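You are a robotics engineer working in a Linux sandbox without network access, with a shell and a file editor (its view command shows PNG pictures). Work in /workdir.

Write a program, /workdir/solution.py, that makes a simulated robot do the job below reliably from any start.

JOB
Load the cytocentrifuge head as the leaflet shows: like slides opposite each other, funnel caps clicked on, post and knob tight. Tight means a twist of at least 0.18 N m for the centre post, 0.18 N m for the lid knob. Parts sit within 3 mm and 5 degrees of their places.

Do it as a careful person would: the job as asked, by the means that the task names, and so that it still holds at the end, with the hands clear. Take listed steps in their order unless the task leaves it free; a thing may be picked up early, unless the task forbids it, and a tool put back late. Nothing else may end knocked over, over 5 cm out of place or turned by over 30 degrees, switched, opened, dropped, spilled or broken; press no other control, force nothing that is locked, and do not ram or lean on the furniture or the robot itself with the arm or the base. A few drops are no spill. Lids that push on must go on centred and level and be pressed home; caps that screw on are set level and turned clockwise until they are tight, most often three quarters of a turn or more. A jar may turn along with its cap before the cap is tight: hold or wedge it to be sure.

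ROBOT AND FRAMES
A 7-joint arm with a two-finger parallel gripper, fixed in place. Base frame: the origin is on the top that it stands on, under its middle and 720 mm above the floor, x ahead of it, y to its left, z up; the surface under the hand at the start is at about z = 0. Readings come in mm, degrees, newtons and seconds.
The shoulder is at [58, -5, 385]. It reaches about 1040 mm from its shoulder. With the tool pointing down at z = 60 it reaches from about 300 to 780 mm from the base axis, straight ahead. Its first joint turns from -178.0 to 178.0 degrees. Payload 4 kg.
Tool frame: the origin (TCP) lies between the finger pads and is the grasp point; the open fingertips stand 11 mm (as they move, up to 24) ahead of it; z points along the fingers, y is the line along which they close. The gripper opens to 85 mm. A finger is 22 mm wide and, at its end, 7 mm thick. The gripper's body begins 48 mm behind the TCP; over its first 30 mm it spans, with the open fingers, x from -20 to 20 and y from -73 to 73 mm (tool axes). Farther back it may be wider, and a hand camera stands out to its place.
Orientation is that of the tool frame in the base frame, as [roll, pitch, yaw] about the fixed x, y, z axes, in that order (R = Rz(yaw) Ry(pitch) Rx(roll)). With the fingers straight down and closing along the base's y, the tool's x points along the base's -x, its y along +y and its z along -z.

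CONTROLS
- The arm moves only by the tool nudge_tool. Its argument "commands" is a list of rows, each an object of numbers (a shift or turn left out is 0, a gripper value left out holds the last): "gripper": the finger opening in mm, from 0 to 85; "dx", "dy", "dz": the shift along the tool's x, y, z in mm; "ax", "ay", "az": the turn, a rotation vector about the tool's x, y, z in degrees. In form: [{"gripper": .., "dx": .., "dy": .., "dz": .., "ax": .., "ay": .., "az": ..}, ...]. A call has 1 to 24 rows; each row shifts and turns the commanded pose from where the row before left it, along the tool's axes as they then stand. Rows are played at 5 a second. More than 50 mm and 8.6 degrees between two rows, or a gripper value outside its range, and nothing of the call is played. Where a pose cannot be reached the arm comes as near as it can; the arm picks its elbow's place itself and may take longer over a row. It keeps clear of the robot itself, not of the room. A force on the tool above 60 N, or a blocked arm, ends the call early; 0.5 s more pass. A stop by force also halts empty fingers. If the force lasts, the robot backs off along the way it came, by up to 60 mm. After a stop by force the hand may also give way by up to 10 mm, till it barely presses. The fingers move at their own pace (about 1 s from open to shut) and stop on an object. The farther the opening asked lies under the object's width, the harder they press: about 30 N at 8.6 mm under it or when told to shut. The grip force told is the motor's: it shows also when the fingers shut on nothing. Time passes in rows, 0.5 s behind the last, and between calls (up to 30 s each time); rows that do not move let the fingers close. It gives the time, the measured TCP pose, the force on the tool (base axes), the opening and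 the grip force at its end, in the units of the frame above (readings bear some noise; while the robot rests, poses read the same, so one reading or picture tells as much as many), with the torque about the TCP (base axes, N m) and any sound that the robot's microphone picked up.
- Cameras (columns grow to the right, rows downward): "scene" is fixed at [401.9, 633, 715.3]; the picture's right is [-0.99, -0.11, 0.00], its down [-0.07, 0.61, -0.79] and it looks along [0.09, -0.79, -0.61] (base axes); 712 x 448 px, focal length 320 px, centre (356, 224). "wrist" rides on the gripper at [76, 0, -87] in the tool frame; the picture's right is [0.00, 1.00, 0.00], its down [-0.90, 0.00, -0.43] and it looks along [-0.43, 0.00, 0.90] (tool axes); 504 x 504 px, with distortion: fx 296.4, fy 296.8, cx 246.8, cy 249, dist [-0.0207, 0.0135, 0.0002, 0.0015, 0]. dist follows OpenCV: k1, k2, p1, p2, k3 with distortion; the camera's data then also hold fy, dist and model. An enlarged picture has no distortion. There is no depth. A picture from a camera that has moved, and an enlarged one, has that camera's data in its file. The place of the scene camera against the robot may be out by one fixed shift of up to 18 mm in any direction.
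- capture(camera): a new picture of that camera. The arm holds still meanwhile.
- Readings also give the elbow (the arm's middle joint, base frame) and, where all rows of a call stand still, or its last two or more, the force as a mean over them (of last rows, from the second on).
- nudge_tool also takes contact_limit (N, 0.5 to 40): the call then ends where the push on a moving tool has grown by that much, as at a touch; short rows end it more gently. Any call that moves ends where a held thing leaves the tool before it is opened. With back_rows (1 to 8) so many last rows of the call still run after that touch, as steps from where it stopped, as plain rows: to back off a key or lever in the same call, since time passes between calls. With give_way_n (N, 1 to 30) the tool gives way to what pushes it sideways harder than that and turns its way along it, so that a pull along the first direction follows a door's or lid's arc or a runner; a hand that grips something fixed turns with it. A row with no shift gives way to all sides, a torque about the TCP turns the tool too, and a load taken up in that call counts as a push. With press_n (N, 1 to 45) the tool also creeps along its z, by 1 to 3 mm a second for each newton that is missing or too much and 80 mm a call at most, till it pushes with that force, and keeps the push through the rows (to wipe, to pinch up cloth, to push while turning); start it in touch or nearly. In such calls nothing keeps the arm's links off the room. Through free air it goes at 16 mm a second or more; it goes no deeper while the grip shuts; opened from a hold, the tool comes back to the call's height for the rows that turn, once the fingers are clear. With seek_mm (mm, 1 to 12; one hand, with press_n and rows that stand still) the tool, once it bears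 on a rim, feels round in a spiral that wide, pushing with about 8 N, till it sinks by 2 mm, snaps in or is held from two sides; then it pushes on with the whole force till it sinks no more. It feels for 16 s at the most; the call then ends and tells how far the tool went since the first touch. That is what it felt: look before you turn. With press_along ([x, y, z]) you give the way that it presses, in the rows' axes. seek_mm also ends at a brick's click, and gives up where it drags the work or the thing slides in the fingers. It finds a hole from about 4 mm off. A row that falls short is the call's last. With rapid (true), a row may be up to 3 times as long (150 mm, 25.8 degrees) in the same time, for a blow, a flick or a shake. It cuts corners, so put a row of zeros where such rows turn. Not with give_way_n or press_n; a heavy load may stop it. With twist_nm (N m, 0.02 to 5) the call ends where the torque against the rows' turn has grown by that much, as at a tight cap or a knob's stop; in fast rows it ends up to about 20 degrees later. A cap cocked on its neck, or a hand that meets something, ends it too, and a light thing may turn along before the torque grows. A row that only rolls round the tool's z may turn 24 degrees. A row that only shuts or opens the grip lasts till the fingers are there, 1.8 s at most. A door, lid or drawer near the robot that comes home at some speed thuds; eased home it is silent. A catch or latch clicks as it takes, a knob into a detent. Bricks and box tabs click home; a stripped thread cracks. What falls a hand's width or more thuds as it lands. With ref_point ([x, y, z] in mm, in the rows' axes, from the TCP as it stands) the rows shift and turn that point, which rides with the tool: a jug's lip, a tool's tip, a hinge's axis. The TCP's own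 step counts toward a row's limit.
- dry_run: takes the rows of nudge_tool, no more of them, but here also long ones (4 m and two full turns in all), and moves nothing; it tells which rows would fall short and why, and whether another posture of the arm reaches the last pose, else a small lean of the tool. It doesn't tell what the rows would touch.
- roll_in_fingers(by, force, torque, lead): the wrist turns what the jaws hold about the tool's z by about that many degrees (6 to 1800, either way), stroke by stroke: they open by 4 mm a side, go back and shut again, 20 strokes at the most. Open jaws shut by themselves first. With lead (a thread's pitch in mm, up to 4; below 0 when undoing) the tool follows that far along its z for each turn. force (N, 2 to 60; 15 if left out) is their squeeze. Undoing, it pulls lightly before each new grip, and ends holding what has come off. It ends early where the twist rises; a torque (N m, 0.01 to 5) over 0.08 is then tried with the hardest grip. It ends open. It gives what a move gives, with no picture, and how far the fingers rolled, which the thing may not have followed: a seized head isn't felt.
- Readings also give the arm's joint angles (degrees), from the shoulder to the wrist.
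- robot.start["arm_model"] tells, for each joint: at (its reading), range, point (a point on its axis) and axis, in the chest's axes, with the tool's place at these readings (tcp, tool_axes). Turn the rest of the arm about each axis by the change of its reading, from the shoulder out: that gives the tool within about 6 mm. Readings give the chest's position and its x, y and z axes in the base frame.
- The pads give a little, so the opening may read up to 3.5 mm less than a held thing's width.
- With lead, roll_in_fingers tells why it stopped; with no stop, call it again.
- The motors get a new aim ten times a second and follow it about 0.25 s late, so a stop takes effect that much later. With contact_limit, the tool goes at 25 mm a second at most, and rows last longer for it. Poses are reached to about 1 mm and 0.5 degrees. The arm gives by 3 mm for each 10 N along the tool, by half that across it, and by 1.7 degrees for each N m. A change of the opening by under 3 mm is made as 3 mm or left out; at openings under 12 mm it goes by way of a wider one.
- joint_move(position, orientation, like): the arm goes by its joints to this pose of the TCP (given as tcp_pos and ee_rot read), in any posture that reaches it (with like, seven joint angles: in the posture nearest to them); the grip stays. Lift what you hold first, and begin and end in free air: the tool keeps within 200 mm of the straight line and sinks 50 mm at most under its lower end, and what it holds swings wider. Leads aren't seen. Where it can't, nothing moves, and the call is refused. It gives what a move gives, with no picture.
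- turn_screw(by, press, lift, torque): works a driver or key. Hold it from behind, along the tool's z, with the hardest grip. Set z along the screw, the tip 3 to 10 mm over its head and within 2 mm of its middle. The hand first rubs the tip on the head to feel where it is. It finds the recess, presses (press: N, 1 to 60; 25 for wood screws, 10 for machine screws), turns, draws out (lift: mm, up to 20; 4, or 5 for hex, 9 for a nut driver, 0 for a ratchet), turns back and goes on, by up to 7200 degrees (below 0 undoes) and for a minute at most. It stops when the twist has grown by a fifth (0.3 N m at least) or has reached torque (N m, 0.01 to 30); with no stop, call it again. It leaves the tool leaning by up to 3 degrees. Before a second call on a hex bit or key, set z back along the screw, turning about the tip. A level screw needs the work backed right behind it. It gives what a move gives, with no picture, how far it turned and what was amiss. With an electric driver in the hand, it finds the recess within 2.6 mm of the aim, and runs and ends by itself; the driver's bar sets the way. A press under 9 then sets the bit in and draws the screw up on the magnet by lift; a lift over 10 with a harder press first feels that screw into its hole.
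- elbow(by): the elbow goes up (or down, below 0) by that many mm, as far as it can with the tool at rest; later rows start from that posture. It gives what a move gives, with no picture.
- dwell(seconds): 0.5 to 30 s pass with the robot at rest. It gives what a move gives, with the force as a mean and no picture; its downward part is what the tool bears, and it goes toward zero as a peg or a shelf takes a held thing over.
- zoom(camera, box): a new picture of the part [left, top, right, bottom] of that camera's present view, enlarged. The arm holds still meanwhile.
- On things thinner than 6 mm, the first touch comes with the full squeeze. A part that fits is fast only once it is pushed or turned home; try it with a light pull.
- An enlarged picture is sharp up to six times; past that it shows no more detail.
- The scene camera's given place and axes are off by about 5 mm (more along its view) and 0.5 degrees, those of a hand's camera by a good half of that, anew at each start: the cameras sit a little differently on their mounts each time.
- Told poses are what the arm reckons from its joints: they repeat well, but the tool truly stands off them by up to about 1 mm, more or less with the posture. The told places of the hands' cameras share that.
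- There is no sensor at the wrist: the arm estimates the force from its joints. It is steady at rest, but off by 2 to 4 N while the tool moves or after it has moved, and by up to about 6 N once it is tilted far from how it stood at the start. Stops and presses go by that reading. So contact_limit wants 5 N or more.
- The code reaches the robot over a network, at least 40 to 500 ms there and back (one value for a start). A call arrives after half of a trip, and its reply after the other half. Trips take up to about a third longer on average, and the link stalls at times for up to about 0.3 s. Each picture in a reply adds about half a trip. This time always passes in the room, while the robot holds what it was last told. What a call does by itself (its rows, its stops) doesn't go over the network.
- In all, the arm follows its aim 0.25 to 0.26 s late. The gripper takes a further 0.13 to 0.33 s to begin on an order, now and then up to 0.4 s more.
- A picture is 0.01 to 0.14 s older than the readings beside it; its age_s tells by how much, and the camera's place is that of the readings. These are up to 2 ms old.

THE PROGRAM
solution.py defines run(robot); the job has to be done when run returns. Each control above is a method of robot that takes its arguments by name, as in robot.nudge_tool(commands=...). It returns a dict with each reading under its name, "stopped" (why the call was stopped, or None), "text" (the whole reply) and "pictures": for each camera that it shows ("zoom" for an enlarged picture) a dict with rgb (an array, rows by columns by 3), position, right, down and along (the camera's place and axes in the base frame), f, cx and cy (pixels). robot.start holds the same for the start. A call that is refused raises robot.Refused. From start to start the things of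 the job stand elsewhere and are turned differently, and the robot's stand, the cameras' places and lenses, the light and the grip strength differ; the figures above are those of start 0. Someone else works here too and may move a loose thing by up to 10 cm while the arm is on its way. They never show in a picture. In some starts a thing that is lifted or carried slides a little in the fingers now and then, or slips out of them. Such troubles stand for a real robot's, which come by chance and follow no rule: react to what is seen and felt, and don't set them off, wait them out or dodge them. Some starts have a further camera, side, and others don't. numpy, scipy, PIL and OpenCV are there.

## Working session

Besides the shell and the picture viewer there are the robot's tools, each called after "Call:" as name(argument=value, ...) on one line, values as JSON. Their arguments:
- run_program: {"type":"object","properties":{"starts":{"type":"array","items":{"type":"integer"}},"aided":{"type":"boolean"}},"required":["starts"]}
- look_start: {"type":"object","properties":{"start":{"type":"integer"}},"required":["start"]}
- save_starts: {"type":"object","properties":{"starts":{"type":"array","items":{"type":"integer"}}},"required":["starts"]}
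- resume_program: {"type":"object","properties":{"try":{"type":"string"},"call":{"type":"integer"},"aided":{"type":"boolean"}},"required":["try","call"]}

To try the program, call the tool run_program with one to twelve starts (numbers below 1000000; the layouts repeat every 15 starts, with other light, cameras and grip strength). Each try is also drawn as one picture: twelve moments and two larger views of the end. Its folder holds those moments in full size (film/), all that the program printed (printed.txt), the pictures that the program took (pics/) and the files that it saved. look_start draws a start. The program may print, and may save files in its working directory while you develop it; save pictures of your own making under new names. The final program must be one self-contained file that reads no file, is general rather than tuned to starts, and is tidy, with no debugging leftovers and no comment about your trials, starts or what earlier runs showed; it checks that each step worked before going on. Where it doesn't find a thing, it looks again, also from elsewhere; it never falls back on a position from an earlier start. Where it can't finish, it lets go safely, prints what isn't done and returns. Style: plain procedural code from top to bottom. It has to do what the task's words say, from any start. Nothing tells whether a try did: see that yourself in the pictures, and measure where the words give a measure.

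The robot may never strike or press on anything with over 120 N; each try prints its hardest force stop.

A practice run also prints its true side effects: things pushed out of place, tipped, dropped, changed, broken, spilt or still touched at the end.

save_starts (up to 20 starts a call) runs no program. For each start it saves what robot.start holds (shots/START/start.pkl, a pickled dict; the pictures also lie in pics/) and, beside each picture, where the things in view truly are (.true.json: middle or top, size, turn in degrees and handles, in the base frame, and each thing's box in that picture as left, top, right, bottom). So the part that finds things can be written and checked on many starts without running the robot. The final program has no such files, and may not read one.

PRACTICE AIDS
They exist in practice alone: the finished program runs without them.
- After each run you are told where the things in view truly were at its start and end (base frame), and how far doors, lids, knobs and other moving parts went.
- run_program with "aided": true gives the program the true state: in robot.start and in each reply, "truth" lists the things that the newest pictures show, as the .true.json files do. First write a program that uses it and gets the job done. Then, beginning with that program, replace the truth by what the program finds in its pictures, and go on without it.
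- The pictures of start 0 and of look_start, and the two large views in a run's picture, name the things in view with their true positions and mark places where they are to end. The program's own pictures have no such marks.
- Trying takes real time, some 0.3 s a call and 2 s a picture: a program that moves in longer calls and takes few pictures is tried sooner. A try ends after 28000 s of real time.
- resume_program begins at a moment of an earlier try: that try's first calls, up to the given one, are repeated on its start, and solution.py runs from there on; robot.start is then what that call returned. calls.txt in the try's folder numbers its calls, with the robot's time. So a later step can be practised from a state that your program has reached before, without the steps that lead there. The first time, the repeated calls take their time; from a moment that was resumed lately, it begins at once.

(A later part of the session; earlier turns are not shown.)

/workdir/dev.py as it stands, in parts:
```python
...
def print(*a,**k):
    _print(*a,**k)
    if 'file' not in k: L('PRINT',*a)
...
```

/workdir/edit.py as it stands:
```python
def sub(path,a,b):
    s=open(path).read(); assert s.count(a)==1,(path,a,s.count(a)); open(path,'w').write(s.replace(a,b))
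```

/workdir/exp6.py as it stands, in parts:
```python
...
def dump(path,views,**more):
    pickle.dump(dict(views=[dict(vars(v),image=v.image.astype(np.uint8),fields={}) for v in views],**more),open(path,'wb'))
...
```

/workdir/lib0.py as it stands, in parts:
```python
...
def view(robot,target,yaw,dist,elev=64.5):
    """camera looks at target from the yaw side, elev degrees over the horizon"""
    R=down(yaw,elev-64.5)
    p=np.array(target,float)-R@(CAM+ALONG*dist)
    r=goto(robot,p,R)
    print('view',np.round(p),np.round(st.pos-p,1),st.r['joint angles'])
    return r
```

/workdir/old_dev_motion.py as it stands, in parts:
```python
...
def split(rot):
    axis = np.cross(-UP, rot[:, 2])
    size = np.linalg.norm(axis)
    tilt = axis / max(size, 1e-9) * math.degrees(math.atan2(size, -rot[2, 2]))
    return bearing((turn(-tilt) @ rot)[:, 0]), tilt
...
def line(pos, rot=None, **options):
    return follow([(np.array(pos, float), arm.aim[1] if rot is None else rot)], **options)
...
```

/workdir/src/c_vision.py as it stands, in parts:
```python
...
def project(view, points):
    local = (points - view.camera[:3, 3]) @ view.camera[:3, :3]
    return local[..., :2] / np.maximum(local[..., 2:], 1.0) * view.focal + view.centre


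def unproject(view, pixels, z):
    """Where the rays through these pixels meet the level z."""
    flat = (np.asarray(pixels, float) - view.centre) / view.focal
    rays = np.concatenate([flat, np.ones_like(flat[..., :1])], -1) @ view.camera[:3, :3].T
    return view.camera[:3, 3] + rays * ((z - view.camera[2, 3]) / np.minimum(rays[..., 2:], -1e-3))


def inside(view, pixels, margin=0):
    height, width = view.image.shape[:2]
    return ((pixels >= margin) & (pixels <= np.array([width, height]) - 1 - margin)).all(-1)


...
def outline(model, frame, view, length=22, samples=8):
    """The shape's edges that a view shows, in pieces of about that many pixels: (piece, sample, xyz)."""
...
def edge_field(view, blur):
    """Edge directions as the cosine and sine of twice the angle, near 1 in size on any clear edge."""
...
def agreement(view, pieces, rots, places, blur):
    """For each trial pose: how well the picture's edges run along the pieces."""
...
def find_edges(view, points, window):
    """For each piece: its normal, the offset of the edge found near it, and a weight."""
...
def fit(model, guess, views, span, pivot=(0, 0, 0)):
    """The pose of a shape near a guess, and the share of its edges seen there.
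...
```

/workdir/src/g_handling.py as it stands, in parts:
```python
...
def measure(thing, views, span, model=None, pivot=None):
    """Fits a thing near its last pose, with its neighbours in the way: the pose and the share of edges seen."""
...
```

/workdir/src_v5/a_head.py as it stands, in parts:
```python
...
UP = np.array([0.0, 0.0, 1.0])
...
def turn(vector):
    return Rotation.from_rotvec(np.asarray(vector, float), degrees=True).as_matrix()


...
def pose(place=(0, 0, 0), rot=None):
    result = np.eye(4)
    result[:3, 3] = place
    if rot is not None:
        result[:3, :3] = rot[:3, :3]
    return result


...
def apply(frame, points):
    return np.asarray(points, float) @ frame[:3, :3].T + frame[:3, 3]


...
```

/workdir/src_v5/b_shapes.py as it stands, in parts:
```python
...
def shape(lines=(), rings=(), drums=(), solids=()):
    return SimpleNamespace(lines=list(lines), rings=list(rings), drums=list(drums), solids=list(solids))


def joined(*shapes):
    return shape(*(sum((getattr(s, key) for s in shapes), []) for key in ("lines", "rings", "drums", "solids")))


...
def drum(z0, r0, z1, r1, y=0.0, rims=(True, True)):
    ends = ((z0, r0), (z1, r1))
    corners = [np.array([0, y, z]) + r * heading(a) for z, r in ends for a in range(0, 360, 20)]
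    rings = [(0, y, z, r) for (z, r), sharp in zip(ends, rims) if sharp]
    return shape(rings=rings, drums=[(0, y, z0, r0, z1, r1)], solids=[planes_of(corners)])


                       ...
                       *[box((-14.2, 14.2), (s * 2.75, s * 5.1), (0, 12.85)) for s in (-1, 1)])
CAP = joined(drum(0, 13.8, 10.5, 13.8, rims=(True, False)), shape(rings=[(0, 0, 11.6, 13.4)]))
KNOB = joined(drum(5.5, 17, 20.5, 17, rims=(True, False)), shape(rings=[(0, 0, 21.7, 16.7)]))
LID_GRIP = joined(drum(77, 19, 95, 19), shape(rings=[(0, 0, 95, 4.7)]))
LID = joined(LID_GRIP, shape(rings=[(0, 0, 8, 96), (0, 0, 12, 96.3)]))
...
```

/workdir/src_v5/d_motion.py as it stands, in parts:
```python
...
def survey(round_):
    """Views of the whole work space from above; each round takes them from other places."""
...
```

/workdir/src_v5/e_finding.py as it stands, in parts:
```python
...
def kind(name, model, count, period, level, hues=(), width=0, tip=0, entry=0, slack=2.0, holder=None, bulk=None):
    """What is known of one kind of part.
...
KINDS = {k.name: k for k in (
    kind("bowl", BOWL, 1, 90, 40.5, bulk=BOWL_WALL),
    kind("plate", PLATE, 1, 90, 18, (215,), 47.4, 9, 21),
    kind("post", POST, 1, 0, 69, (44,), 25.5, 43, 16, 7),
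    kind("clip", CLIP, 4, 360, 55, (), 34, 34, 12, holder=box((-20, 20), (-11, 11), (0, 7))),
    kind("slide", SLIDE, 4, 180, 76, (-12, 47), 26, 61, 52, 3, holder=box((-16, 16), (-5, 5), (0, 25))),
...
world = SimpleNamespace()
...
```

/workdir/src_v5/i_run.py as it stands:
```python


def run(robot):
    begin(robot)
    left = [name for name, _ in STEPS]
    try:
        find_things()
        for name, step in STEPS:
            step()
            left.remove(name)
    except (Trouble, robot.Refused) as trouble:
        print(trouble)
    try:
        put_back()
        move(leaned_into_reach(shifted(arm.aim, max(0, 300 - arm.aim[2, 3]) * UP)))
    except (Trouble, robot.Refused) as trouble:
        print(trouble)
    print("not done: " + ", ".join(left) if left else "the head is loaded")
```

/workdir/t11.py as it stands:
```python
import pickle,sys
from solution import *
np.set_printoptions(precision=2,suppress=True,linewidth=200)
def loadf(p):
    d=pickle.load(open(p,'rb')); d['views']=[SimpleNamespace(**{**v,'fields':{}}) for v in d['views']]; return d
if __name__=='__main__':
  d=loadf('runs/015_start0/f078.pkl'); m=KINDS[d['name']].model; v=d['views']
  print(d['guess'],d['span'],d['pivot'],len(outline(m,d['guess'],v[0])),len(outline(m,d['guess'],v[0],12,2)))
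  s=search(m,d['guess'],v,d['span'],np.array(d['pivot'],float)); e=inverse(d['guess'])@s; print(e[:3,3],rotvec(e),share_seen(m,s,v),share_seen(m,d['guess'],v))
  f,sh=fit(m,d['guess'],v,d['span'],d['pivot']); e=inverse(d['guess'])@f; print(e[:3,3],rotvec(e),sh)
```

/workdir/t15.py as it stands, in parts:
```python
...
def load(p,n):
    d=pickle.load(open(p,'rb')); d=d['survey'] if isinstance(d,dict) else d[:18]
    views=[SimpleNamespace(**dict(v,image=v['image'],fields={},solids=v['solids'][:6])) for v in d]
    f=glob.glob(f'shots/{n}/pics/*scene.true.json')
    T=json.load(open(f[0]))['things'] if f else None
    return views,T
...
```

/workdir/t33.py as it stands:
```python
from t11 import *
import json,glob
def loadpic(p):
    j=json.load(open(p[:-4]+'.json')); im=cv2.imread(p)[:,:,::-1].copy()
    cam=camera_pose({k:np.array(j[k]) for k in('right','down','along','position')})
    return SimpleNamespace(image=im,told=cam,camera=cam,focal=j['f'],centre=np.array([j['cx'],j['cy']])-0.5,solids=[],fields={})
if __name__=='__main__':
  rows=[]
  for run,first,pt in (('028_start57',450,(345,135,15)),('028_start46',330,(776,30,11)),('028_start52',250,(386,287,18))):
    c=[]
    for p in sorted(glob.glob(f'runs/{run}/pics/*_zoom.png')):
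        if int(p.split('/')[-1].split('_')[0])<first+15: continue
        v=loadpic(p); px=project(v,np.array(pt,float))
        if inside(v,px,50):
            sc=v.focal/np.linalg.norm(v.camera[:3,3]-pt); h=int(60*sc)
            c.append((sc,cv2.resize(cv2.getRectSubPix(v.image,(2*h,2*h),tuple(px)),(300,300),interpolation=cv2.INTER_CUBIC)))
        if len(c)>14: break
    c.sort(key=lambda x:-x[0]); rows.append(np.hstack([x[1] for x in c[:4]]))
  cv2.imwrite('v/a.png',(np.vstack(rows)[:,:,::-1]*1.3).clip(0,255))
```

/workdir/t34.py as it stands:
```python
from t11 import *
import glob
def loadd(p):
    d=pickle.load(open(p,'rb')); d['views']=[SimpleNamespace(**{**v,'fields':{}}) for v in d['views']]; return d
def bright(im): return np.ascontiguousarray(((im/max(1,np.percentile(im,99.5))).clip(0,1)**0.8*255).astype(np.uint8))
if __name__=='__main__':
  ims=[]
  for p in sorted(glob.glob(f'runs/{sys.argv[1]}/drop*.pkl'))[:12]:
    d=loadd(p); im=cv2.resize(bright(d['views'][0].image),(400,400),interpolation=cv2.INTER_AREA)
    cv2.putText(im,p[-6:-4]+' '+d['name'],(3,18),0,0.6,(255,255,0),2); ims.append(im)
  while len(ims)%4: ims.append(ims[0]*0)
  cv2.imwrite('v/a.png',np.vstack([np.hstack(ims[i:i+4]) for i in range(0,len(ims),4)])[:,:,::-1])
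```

View /workdir/v/a.png

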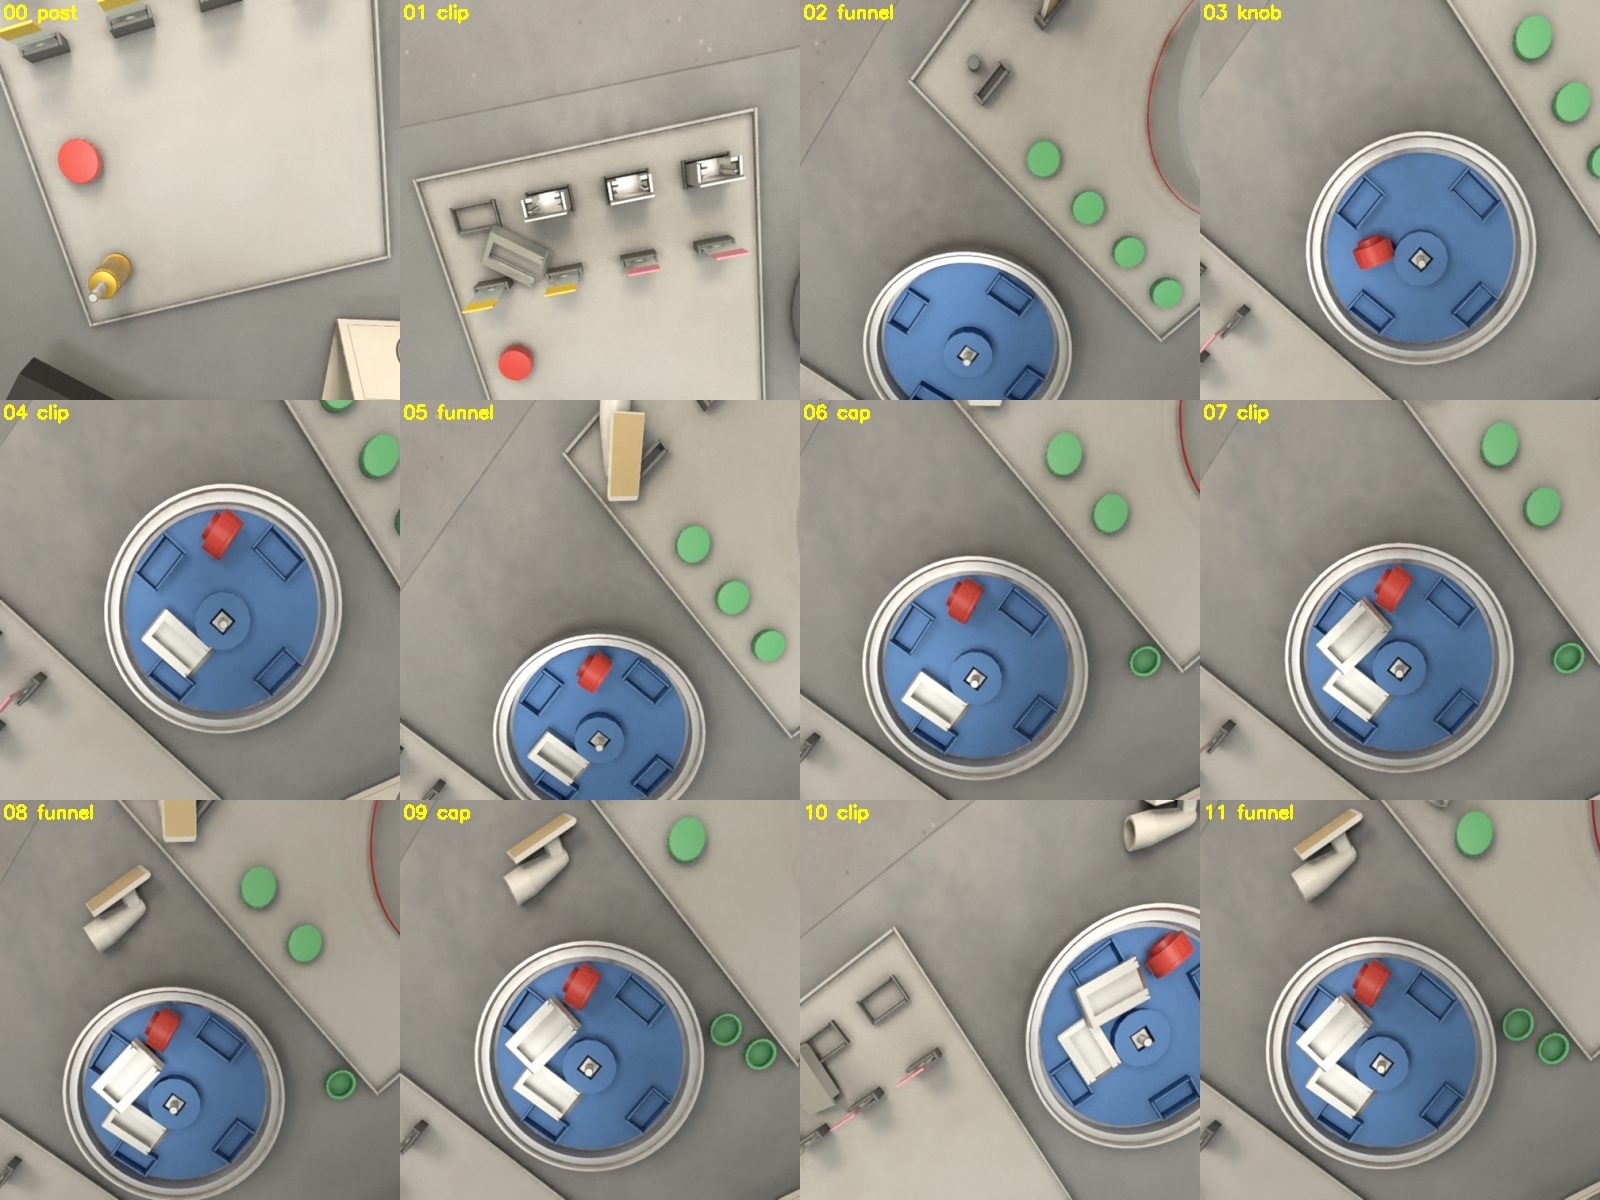

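```bash
cd /workdir && cat > t35.py <<'E'
from t34 import *
def mosaic(run,z=0):
    vs=[SimpleNamespace(**v) for v in pickle.load(open(f'runs/{run}/survey.pkl','rb'))]
    grid=np.dstack(np.meshgrid(np.arange(1100,-100,-2.0),np.arange(650,-750,-2.0),[z],indexing='ij'))
    out=np.zeros(grid.shape[:2]+(3,),np.uint8); best=np.full(grid.shape[:2],1e9)
    for v in vs:
        px=project(v,grid).astype(np.float32); ok=inside(v,px,2)
        d=np.where(ok,np.linalg.norm(grid[...,:2]-v.camera[:2,3],axis=-1),1e9)
        im=cv2.remap(v.image,px,None,cv2.INTER_LINEAR); m=d<best; out[m]=im[m]; best[m]=d[m]
    out=bright(out)
    for x in range(0,1001,200): cv2.line(out,(0,(1100-x)//2),(700,(1100-x)//2),(0,255,255),1)
    for y in range(-600,601,200): cv2.line(out,((650-y)//2,0),((650-y)//2,600),(0,255,255),1)
    cv2.putText(out,run,(3,18),0,0.6,(255,255,0),2)
    return out
ims=[mosaic(r) for r in sys.argv[1:]]
cv2.imwrite('v/a.png',np.vstack([np.hstack(ims[i:i+2]) for i in range(0,len(ims),2)])[:,:,::-1])
E
python3 t35.py 028_start46 028_start49 025_start39 028_start52
```

```text
(no output)
```

View /workdir/v/a.png

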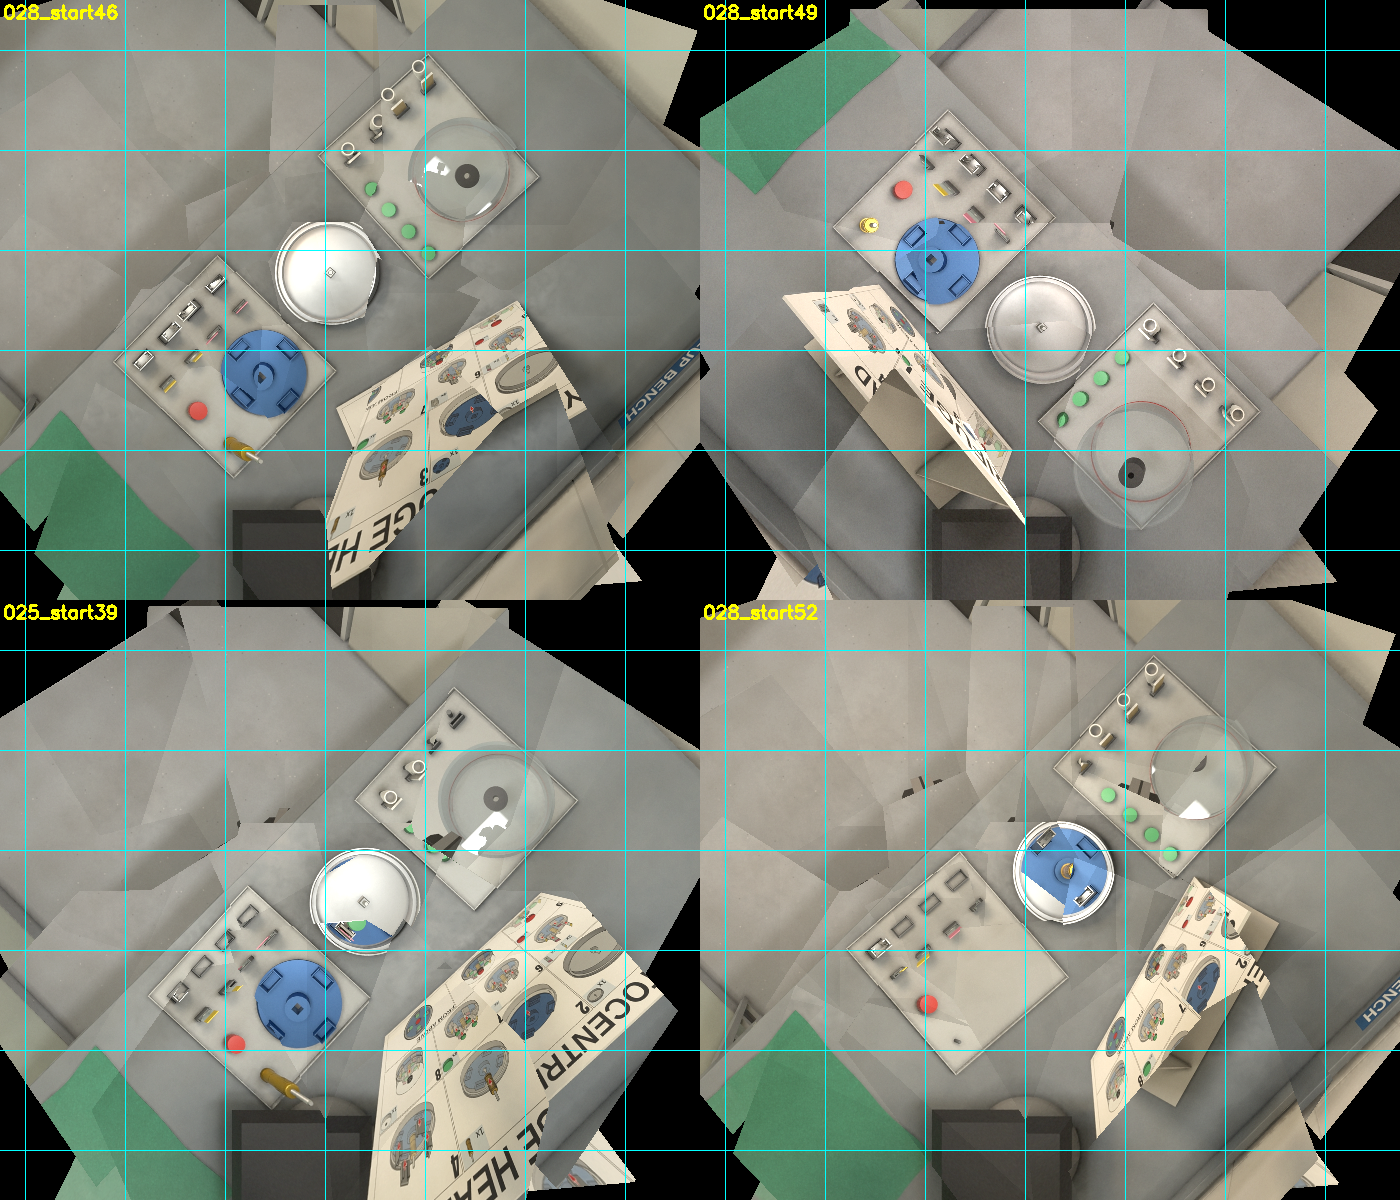

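```bash
cd /workdir && cat > t36.py <<'E'
from t34 import *
ims=[]
for r,n,i in (('1',12,3),('1',12,4),('51',12,3),('51',12,4),('1',2,3),('1',5,4),('1',11,3),('51',6,3),('10',5,3),('10',8,3),('10',11,4),('10',2,3),('51',2,3),('51',9,3),('51',11,3),('10',1,3),('10',4,3),('10',10,3),('51',5,3),('51',8,4)):
    d=loadd(f'runs/032_start{r}/drop{n:02d}.pkl'); im=cv2.resize(bright(d['views'][i].image),(320,320),interpolation=cv2.INTER_AREA)
    cv2.putText(im,f'{r}:{n}',(3,18),0,0.6,(255,255,0),2); ims.append(im)
cv2.imwrite('v/a.png',np.vstack([np.hstack(ims[i:i+5]) for i in range(0,len(ims),5)])[:,:,::-1])
E
python3 t36.py
```

```text
(no output)
```

View /workdir/v/a.png

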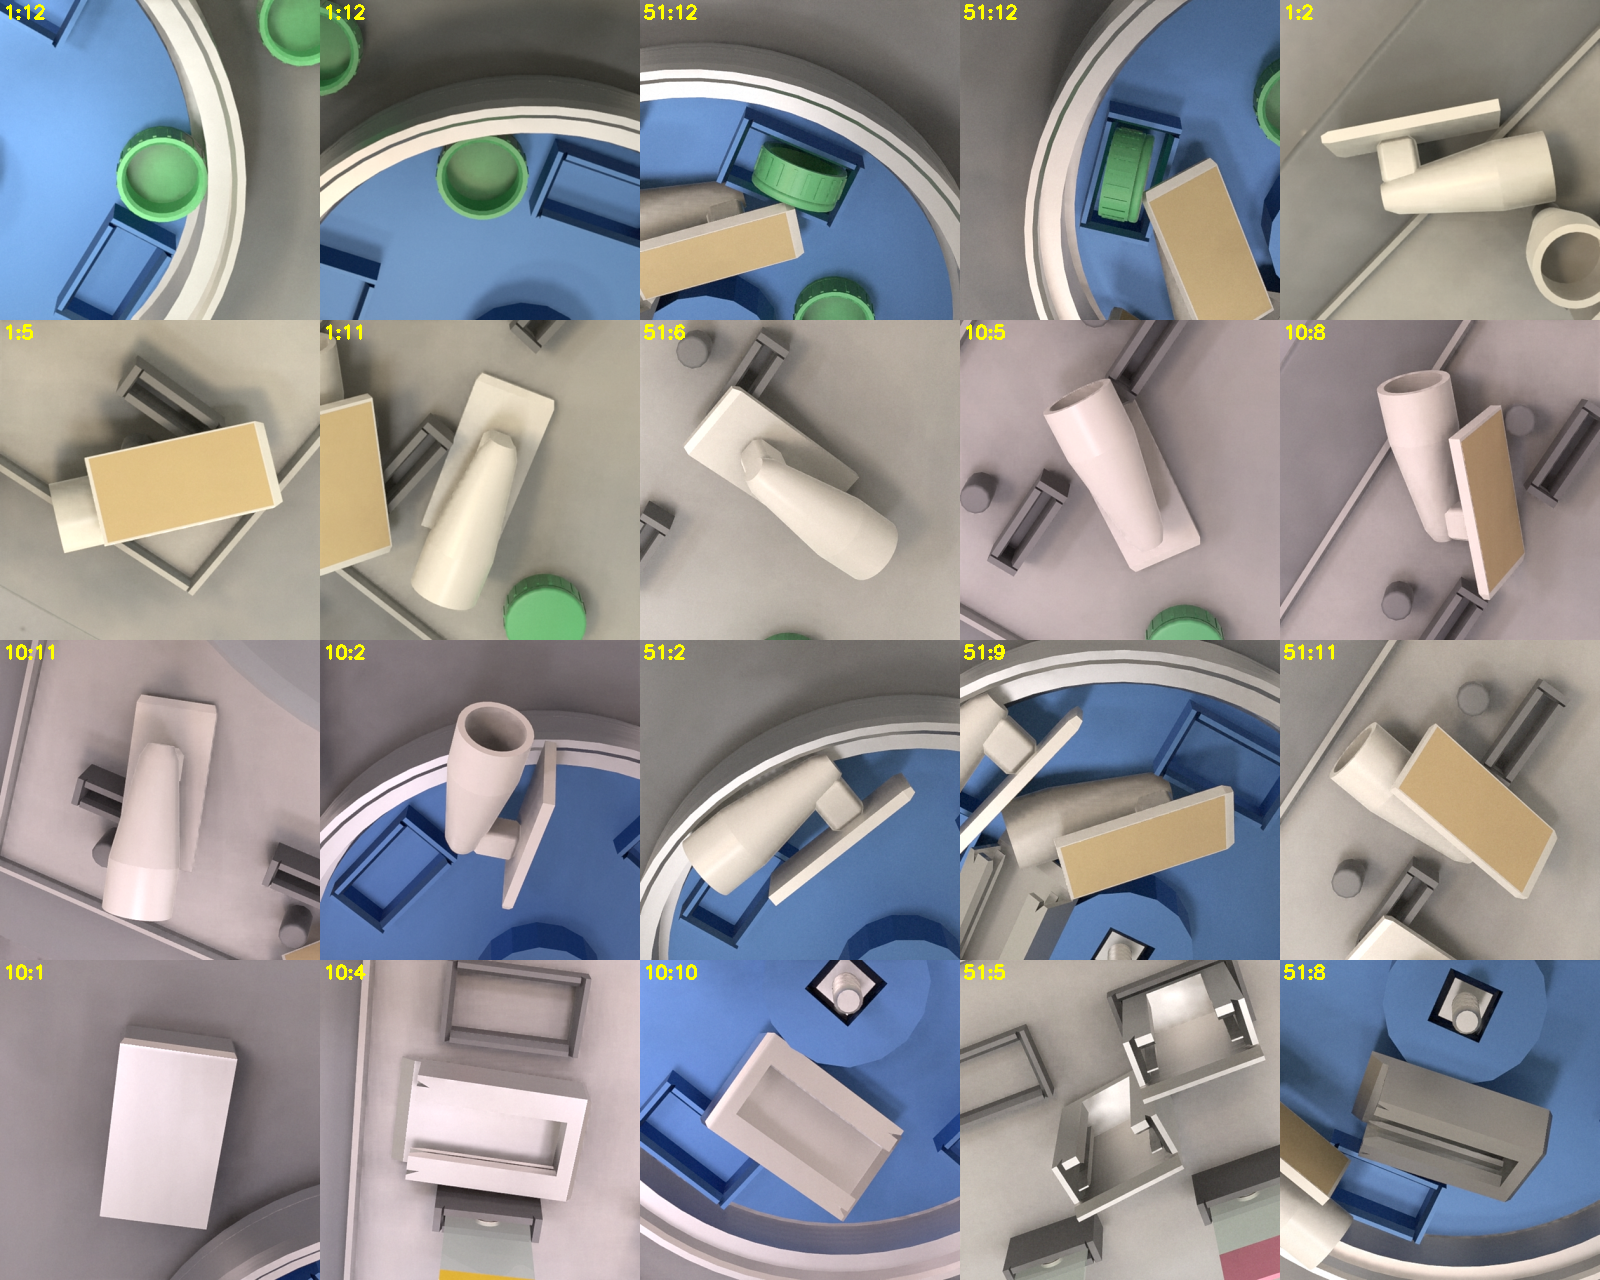

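```bash
cd /workdir && cat build.sh && cat > t37.py <<'E'
from t33 import *
import glob
# measure the knob's collar on the lying knob of 028_57
pt=np.array([365,110,20.]); vs=[]
for p in sorted(glob.glob('runs/028_start57/pics/*_zoom.png')):
    if int(p.split('/')[-1].split('_')[0])<465: continue
    v=loadpic(p)
    hsv=cv2.cvtColor(v.image,cv2.COLOR_RGB2HSV); m=((hsv[...,0]<6)|(hsv[...,0]>174))&(hsv[...,1]>150)
    if m.sum()>1500:
        ys,xs=np.nonzero(m); c=unproject(v,np.array([xs.mean(),ys.mean()]),21)
        if np.ptp(xs)<200 and np.ptp(ys)<200 and c[1]>50: vs.append((m.sum(),c,v)); print(p[-14:],m.sum(),c.round(),v.camera[:3,3].round())
    if len(vs)>5: break
w,a,_=pickle.load(open('runs/028_start57/state_found.pkl','rb'))
V=[x[2] for x in vs]
for v in V: v.camera=v.told@a['mount_error']
c=np.mean([x[1] for x in vs],0)
best=[]
for yaw in range(0,360,30):
    g=pose(c,turn([0,0,yaw])@turn([90,0,0]))@pose((0,0,-13))
    best.append(fit(joined(KNOB,drum(0,12,5.5,12,rims=(True,False))),g,V[:4],(5,5,5,10,20,0),(0,0,12)))
f,s=max(best,key=lambda r:r[1]); print(f,s)
for r in (10,10.5,11,11.5,12,12.5,13):
    m=joined(KNOB,drum(0,r,5.5,r,rims=(True,False))); print(r,fit(m,f,V,(1,1,1,2,2,0),(0,0,12))[1])
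pickle.dump((V,f),open('knobviews.pkl','wb'))
E
python3 t37.py
```

```text
#!/bin/bash
# build.sh [dev files...] : concatenates the sources into solution.py
cd /workdir; cat src/[a-i]_*.py "$@" > solution.py; python3 -m py_compile solution.py && wc -l solution.py
/1008_zoom.png 9721 [344.  93.  21.] [418. 115. 426.]
/1010_zoom.png 9691 [343.  92.  21.] [348. 168. 426.]
/1047_zoom.png 9687 [344.  93.  21.] [417. 118. 426.]
/1049_zoom.png 9566 [344.  92.  21.] [348. 170. 427.]
/1077_zoom.png 1598 [346.  93.  21.] [490.  38. 389.]
/1083_zoom.png 9636 [344.  93.  21.] [418. 115. 427.]
[[  0.06  -0.02   1.   332.77]
 [  1.     0.    -0.06  91.92]
 [  0.     1.     0.02  23.18]
 [  0.     0.     0.     1.  ]] 0.6838235294117647
10 0.7318435754189944
10.5 0.7513812154696132
11 0.7679558011049724
11.5 0.7065217391304348
12 0.6557377049180327
12.5 0.6594594594594595
13 0.648936170212766
```

```bash
cd /workdir && git mv 2>/dev/null; mv src/i_run.py src/j_run.py; mv src/h_job.py src/i_job.py; sed -i 's/\[a-i\]/[a-j]/' build.sh && python3 - <<'E'
from edit import sub
sub('src/b_shapes.py','''CAP = joined(drum(0, 13.8, 10.5, 13.8, rims=(True, False)), shape(rings=[(0, 0, 11.6, 13.4)]))
KNOB = joined(drum(5.5, 17, 20.5, 17, rims=(True, False)), shape(rings=[(0, 0, 21.7, 16.7)]))
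''','''CAP = joined(drum(0, 13.8, 10.5, 13.8, rims=(True, False)), shape(rings=[(0, 0, 11.6, 13.4), (0, 0, 0, 11.4)]))
KNOB = joined(drum(0, 10.9, 5.5, 10.9, rims=(True, False)), drum(5.5, 17, 20.5, 17, rims=(True, False)),
              shape(rings=[(0, 0, 21.7, 16.7)]))
''')
E
cat > src/h_fallen.py <<'E'


# ---------------------------------------------------------------- finding a part that has fallen

def middle_of(of_kind):
    return (of_kind.points.min(0) + of_kind.points.max(0)) / 2


def resting(of_kind, rot, place):
    """The pose of a part that is turned so, with its middle over a place and its lowest point on it."""
    depth = -((of_kind.points - middle_of(of_kind)) @ rot[2]).min()
    return pose(place + depth * UP, rot) @ pose(-middle_of(of_kind))


def attitude(yaw, tilt, spin):
    return turn([0, 0, yaw]) @ turn([tilt, 0, 0]) @ turn([0, 0, spin])


def attitudes(of_kind, tilts):
    for tilt in tilts:
        lies = tilt % 180 > 0
        for spin in range(0, 360, 45) if of_kind.period and lies else (0,):
            for yaw in range(0, 360, 15) if of_kind.period or lies else (0,):
                yield attitude(yaw, tilt, spin)


def lying_guesses(of_kind, views, spots, tilts):
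    """For each attitude, the pose on one of the spots that the views bear out best; the best first."""
    guesses = []
    for rot in attitudes(of_kind, tilts):
        offset = resting(of_kind, rot, np.zeros(3))[:3, 3]
        outlines = [outline(of_kind.model, pose(spots.mean(0) + offset, rot), view, 14, 2) for view in views]
        rots = np.broadcast_to(rot, (len(spots), 3, 3))
        score = sum(agreement(view, pieces, rots, spots + offset, 2.5) for view, pieces in zip(views, outlines))
        guesses.append((score.max() / (25 + sum(map(len, outlines))), pose(spots[score.argmax()] + offset, rot)))
    return sorted(guesses, key=lambda guess: -guess[0])
E
./build.sh; cat > t38.py <<'E'
from t34 import *
import time
cv2.setNumThreads(1)
def setworld(d):
    world.things=[SimpleNamespace(kind=KINDS[n],frame=f,home=h,placed=p) for n,f,h,p in d['things']]; world.white=d['white']; world.bowl=world.things[0]
def overlay(view,model,frame,label,size=330):
    im=bright(view.image); pc=outline(model,frame,view)
    if len(pc):
        n,off,w=find_edges(view,apply(frame,pc),3)
        for q,o,ww in zip(project(view,apply(frame,pc)),off,w):
            for s in q[1::3]: cv2.rectangle(im,tuple(s.round().astype(int)),tuple(s.round().astype(int)+1),(0,255,0) if ww>0 and abs(o)<1.6 else (255,0,0),-1)
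    im=cv2.resize(im,(size,size),interpolation=cv2.INTER_AREA); cv2.putText(im,label,(3,16),0,0.5,(255,255,0),2); return im
def tilt(f): return math.degrees(math.acos(np.clip(f[2,2],-1,1)))
if __name__=='__main__':
  for p in sys.argv[1:]:
    r,n=p.split(':'); d=loadd(f'runs/032_start{r}/drop{int(n):02d}.pkl'); setworld(d); k=KINDS[d['name']]; views=d['views'][:3]
    c=d['last'][:3,3]*(1,1,0)
    g=np.array([(x,y,z) for x in range(-150,151,3) for y in range(-150,151,3) for z in (2,) if x*x+y*y<150**2])+c
    t0=time.time(); G=lying_guesses(k,views,g,(90,0,180)); t1=time.time()
    print(p,k.name,[(x['centre'],x['tilt']) for x in d['mine']],'%.0fs'%(t1-t0))
    for s,f in G[:5]:
        t=SimpleNamespace(kind=k,frame=f); f2,sh=measure(t,views,(5,5,5,20,20,25),pivot=middle_of(k))
        print('   %.2f'%s,apply(f,middle_of(k)).round(),'->',apply(f2,middle_of(k)).round(),'tilt %.0f share %.2f'%(tilt(f2),sh))
    print('   fit %.0fs'%(time.time()-t1))
E
python3 t38.py 1:1 1:4 1:8 1:3 1:6
```

```text
1473 solution.py
1:1 clip [([373.0, 315.0, 16.0], 90)] 13s
   0.51 [432. 316.  31.] -> [432. 316.  30.] tilt 1 share 0.88
   0.46 [399. 382.  19.] -> [399. 383.  12.] tilt 87 share 0.47
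   0.45 [405. 376.  19.] -> [404. 379.  11.] tilt 88 share 0.40
   0.45 [435. 319.  31.] -> [433. 317.  28.] tilt 1 share 0.60
   0.44 [399. 382.  19.] -> [401. 378.  19.] tilt 81 share 0.41
   fit 2s
1:4 clip [([535.0, 29.0, 26.0], 90)] 14s
   0.52 [533.  31.  10.] -> [535.  31.  21.] tilt 103 share 0.69
   0.51 [536.  31.  10.] -> [538.  32.  15.] tilt 69 share 0.65
   0.51 [533.  31.  10.] -> [536.  29.  19.] tilt 102 share 0.72
   0.51 [536.  31.  20.] -> [535.  31.  23.] tilt 78 share 0.76
   0.50 [536.  31.  10.] -> [540.  31.  13.] tilt 81 share 0.58
   fit 2s
1:8 funnel [([715.0, 21.0, 10.0], 81)] 15s
   0.56 [711.  17.  15.] -> [715.  21.  12.] tilt 82 share 0.89
   0.56 [600.  62.  15.] -> [597.  60.  21.] tilt 84 share 0.57
   0.55 [594.  56.  15.] -> [592.  55.  20.] tilt 77 share 0.55
   0.55 [507.  50.  15.] -> [508.  49.  18.] tilt 93 share 0.60
   0.54 [522.  71.  15.] -> [520.  72.  12.] tilt 94 share 0.56
   fit 1s
1:3 knob [] 1s
   0.47 [602.  45.  19.] -> [605.  47.  20.] tilt 93 share 0.90
   0.46 [602.  45.  19.] -> [605.  47.  20.] tilt 93 share 0.89
   0.45 [599.  42.  19.] -> [602.  43.  21.] tilt 82 share 0.95
   0.45 [503.  36.  19.] -> [503.  35.  16.] tilt 91 share 0.33
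   0.43 [611. -57.  19.] -> [614. -57.  22.] tilt 97 share 1.00
   fit 1s
1:6 cap [] 1s
   0.50 [ 560. -167.    8.] -> [ 559. -168.   10.] tilt 179 share 1.00
   0.46 [ 557. -170.    8.] -> [ 559. -169.   10.] tilt 9 share 0.88
   0.41 [644.  22.  16.] -> [641.  25.  18.] tilt 93 share 0.76
   0.41 [623. -74.  16.] -> [621. -75.  17.] tilt 92 share 0.75
   0.40 [617.  61.  16.] -> [620.  59.  15.] tilt 88 share 0.70
   fit 1s
```

```bash
cd /workdir && cat > t39.py <<'E'
from t38 import *
def unexplained(view):
    mask=np.ones(view.image.shape[:2],np.float32)
    for t in world.things:
        for piece in project(view,apply(t.frame,outline(t.kind.model,t.frame,view,12,2))).round().astype(np.int32):
            cv2.polylines(mask,[piece],False,0,6)
    return SimpleNamespace(**{**vars(view),'fields':{0:edge_field(view,0)*mask[...,None]}})
ims=[]
for p in sys.argv[1:]:
    r,n=p.split(':'); d=loadd(f'runs/032_start{r}/drop{int(n):02d}.pkl'); setworld(d)
    v=unexplained(d['views'][0]); f=v.fields[0].astype(np.float32)
    ims.append(np.vstack([bright(v.image),np.dstack([(np.linalg.norm(f,axis=-1)*255).astype(np.uint8)]*3)]))
cv2.imwrite('v/a.png',np.hstack(ims)[:,:,::-1])
E
python3 t39.py 1:1 1:8 10:2
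```

```text
(no output)
```

View /workdir/v/a.png

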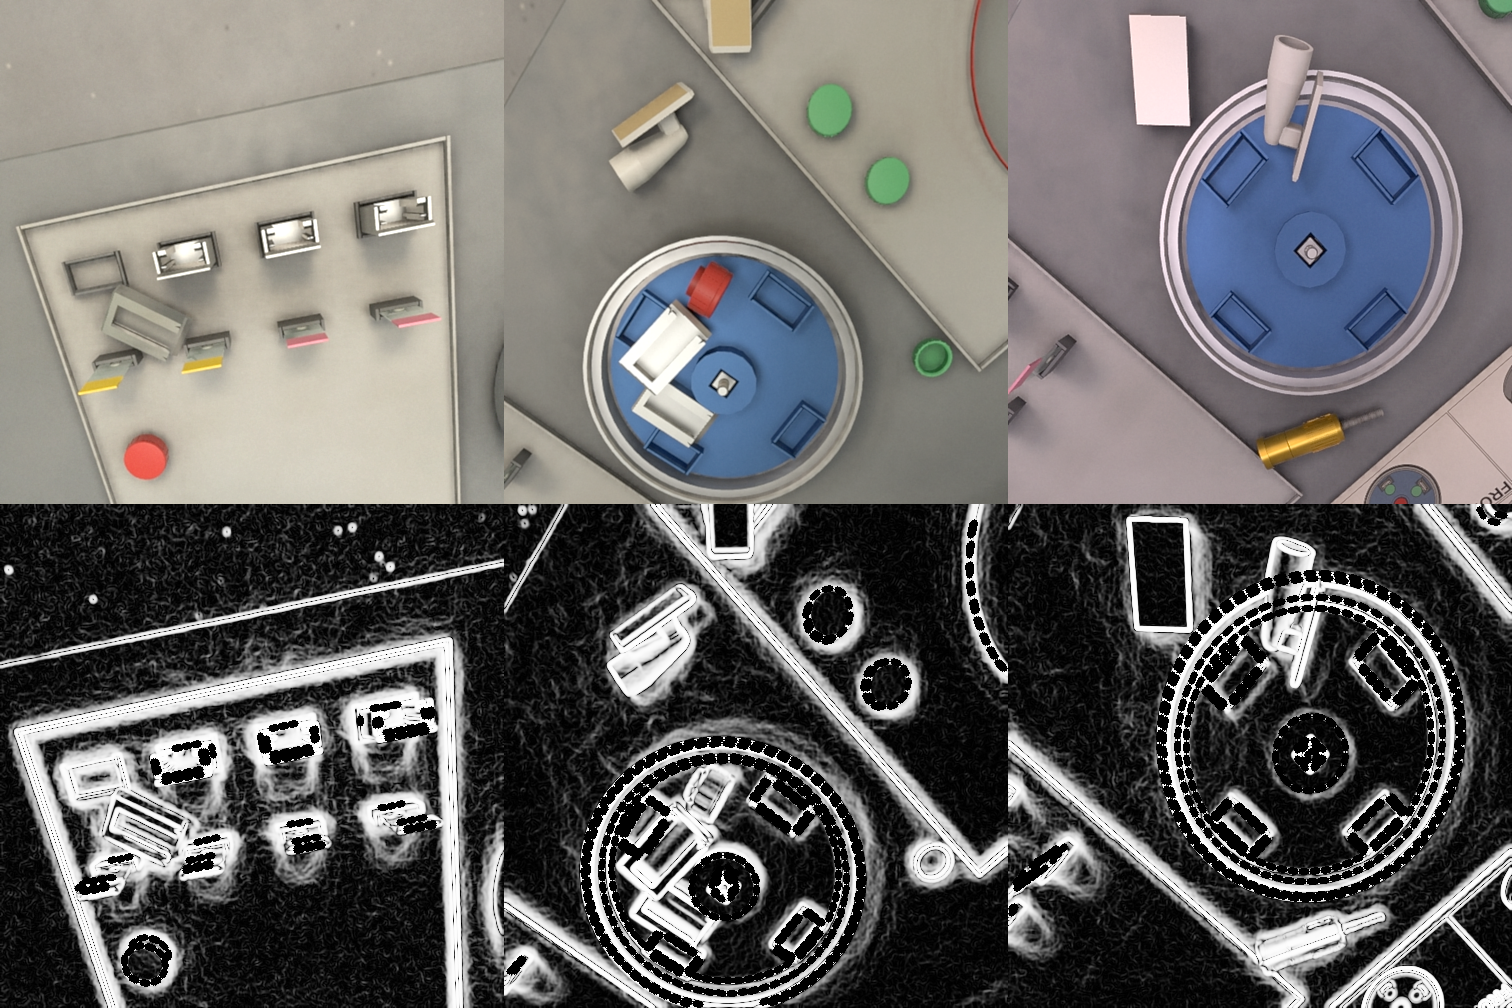

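```bash
cd /workdir && python3 - <<'E'
from edit import sub
sub('src/h_fallen.py','''def lying_guesses(''','''def strange_edges(view):
    """The view with only those sharp edges that no known thing explains."""
    smooth = cv2.GaussianBlur(view.image, (0, 0), 1.0)
    sharp = cv2.Canny(smooth, 0.08 * np.median(smooth), 0.16 * np.median(smooth), L2gradient=True)
    for thing in world.things:
        pieces = project(view, apply(thing.frame, outline(thing.kind.model, thing.frame, view)))
        cv2.polylines(sharp, pieces.round().astype(np.int32), False, 0, 5)
    field = 7.5 * cv2.GaussianBlur(edge_field(view, 0) * (sharp[..., None] > 0).astype(np.float32), (0, 0), 3)
    field /= np.maximum(1, np.linalg.norm(field, axis=-1, keepdims=True))
    return SimpleNamespace(**{**vars(view), "fields": {0: field}})


def lying_guesses(''')
sub('src/h_fallen.py','spots + offset, 2.5)','spots + offset, 0)')
sub('t39.py',"v=unexplained(","v=strange_edges(")
sub('t38.py',"lying_guesses(k,views,","lying_guesses(k,[strange_edges(v) for v in views],")
E
./build.sh; python3 t39.py 1:1 1:8 10:2;  python3 t38.py 1:1 1:4 1:8 1:3 1:6
```

```text
1485 solution.py
1:1 clip [([373.0, 315.0, 16.0], 90)] 16s
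   0.63 [372. 316.  10.] -> [374. 314.  17.] tilt 92 share 0.79
   0.59 [378. 313.  20.] -> [374. 314.  20.] tilt 93 share 0.78
   0.58 [372. 316.  10.] -> [373. 319.  17.] tilt 88 share 0.65
   0.58 [375. 313.  19.] -> [373. 312.  14.] tilt 89 share 0.59
   0.57 [375. 316.  19.] -> [368. 316.  14.] tilt 95 share 0.58
   fit 2s
1:4 clip [([535.0, 29.0, 26.0], 90)] 19s
   0.62 [536.  31.  19.] -> [543.  26.  19.] tilt 78 share 0.78
   0.59 [533.  31.  10.] -> [535.  31.  21.] tilt 103 share 0.69
   0.58 [536.  28.  20.] -> [535.  29.  26.] tilt 90 share 0.76
   0.57 [533.  28.  19.] -> [534.  28.  23.] tilt 92 share 0.67
   0.57 [533.  28.  19.] -> [535.  32.  19.] tilt 102 share 0.70
   fit 2s
1:8 funnel [([715.0, 21.0, 10.0], 81)] 16s
   0.67 [714.  20.  15.] -> [714.  21.  14.] tilt 82 share 0.98
   0.65 [711.  20.  15.] -> [714.  21.  15.] tilt 80 share 0.99
   0.65 [ 582. -154.   15.] -> [ 581. -154.   16.] tilt 90 share 0.69
   0.58 [714. -28.  15.] -> [717. -30.  14.] tilt 70 share 0.63
   0.57 [720.  23.  16.] -> [720.  22.  15.] tilt 89 share 0.58
   fit 1s
1:3 knob [] 1s
   0.35 [614.  54.  19.] -> [613.  61.  22.] tilt 90 share 0.82
   0.33 [599.  36.  19.] -> [600.  38.  19.] tilt 90 share 0.88
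   0.33 [563.  36.  19.] -> [564.  34.  30.] tilt 88 share 0.74
   0.32 [560.  33.  13.] -> [565.  35.  14.] tilt 23 share 0.60
   0.32 [479.  78.  19.] -> [481.  80.  19.] tilt 110 share 0.58
   fit 1s
1:6 cap [] 1s
   0.61 [ 560. -167.    8.] -> [ 559. -168.   10.] tilt 179 share 1.00
   0.57 [ 557. -170.    8.] -> [ 559. -169.   10.] tilt 9 share 0.88
   0.37 [ 602. -152.   16.] -> [ 603. -154.   15.] tilt 97 share 0.52
   0.36 [602.  70.  16.] -> [603.  68.  21.] tilt 93 share 0.67
   0.35 [539.  37.  16.] -> [537.  35.  15.] tilt 99 share 0.67
   fit 1s
```

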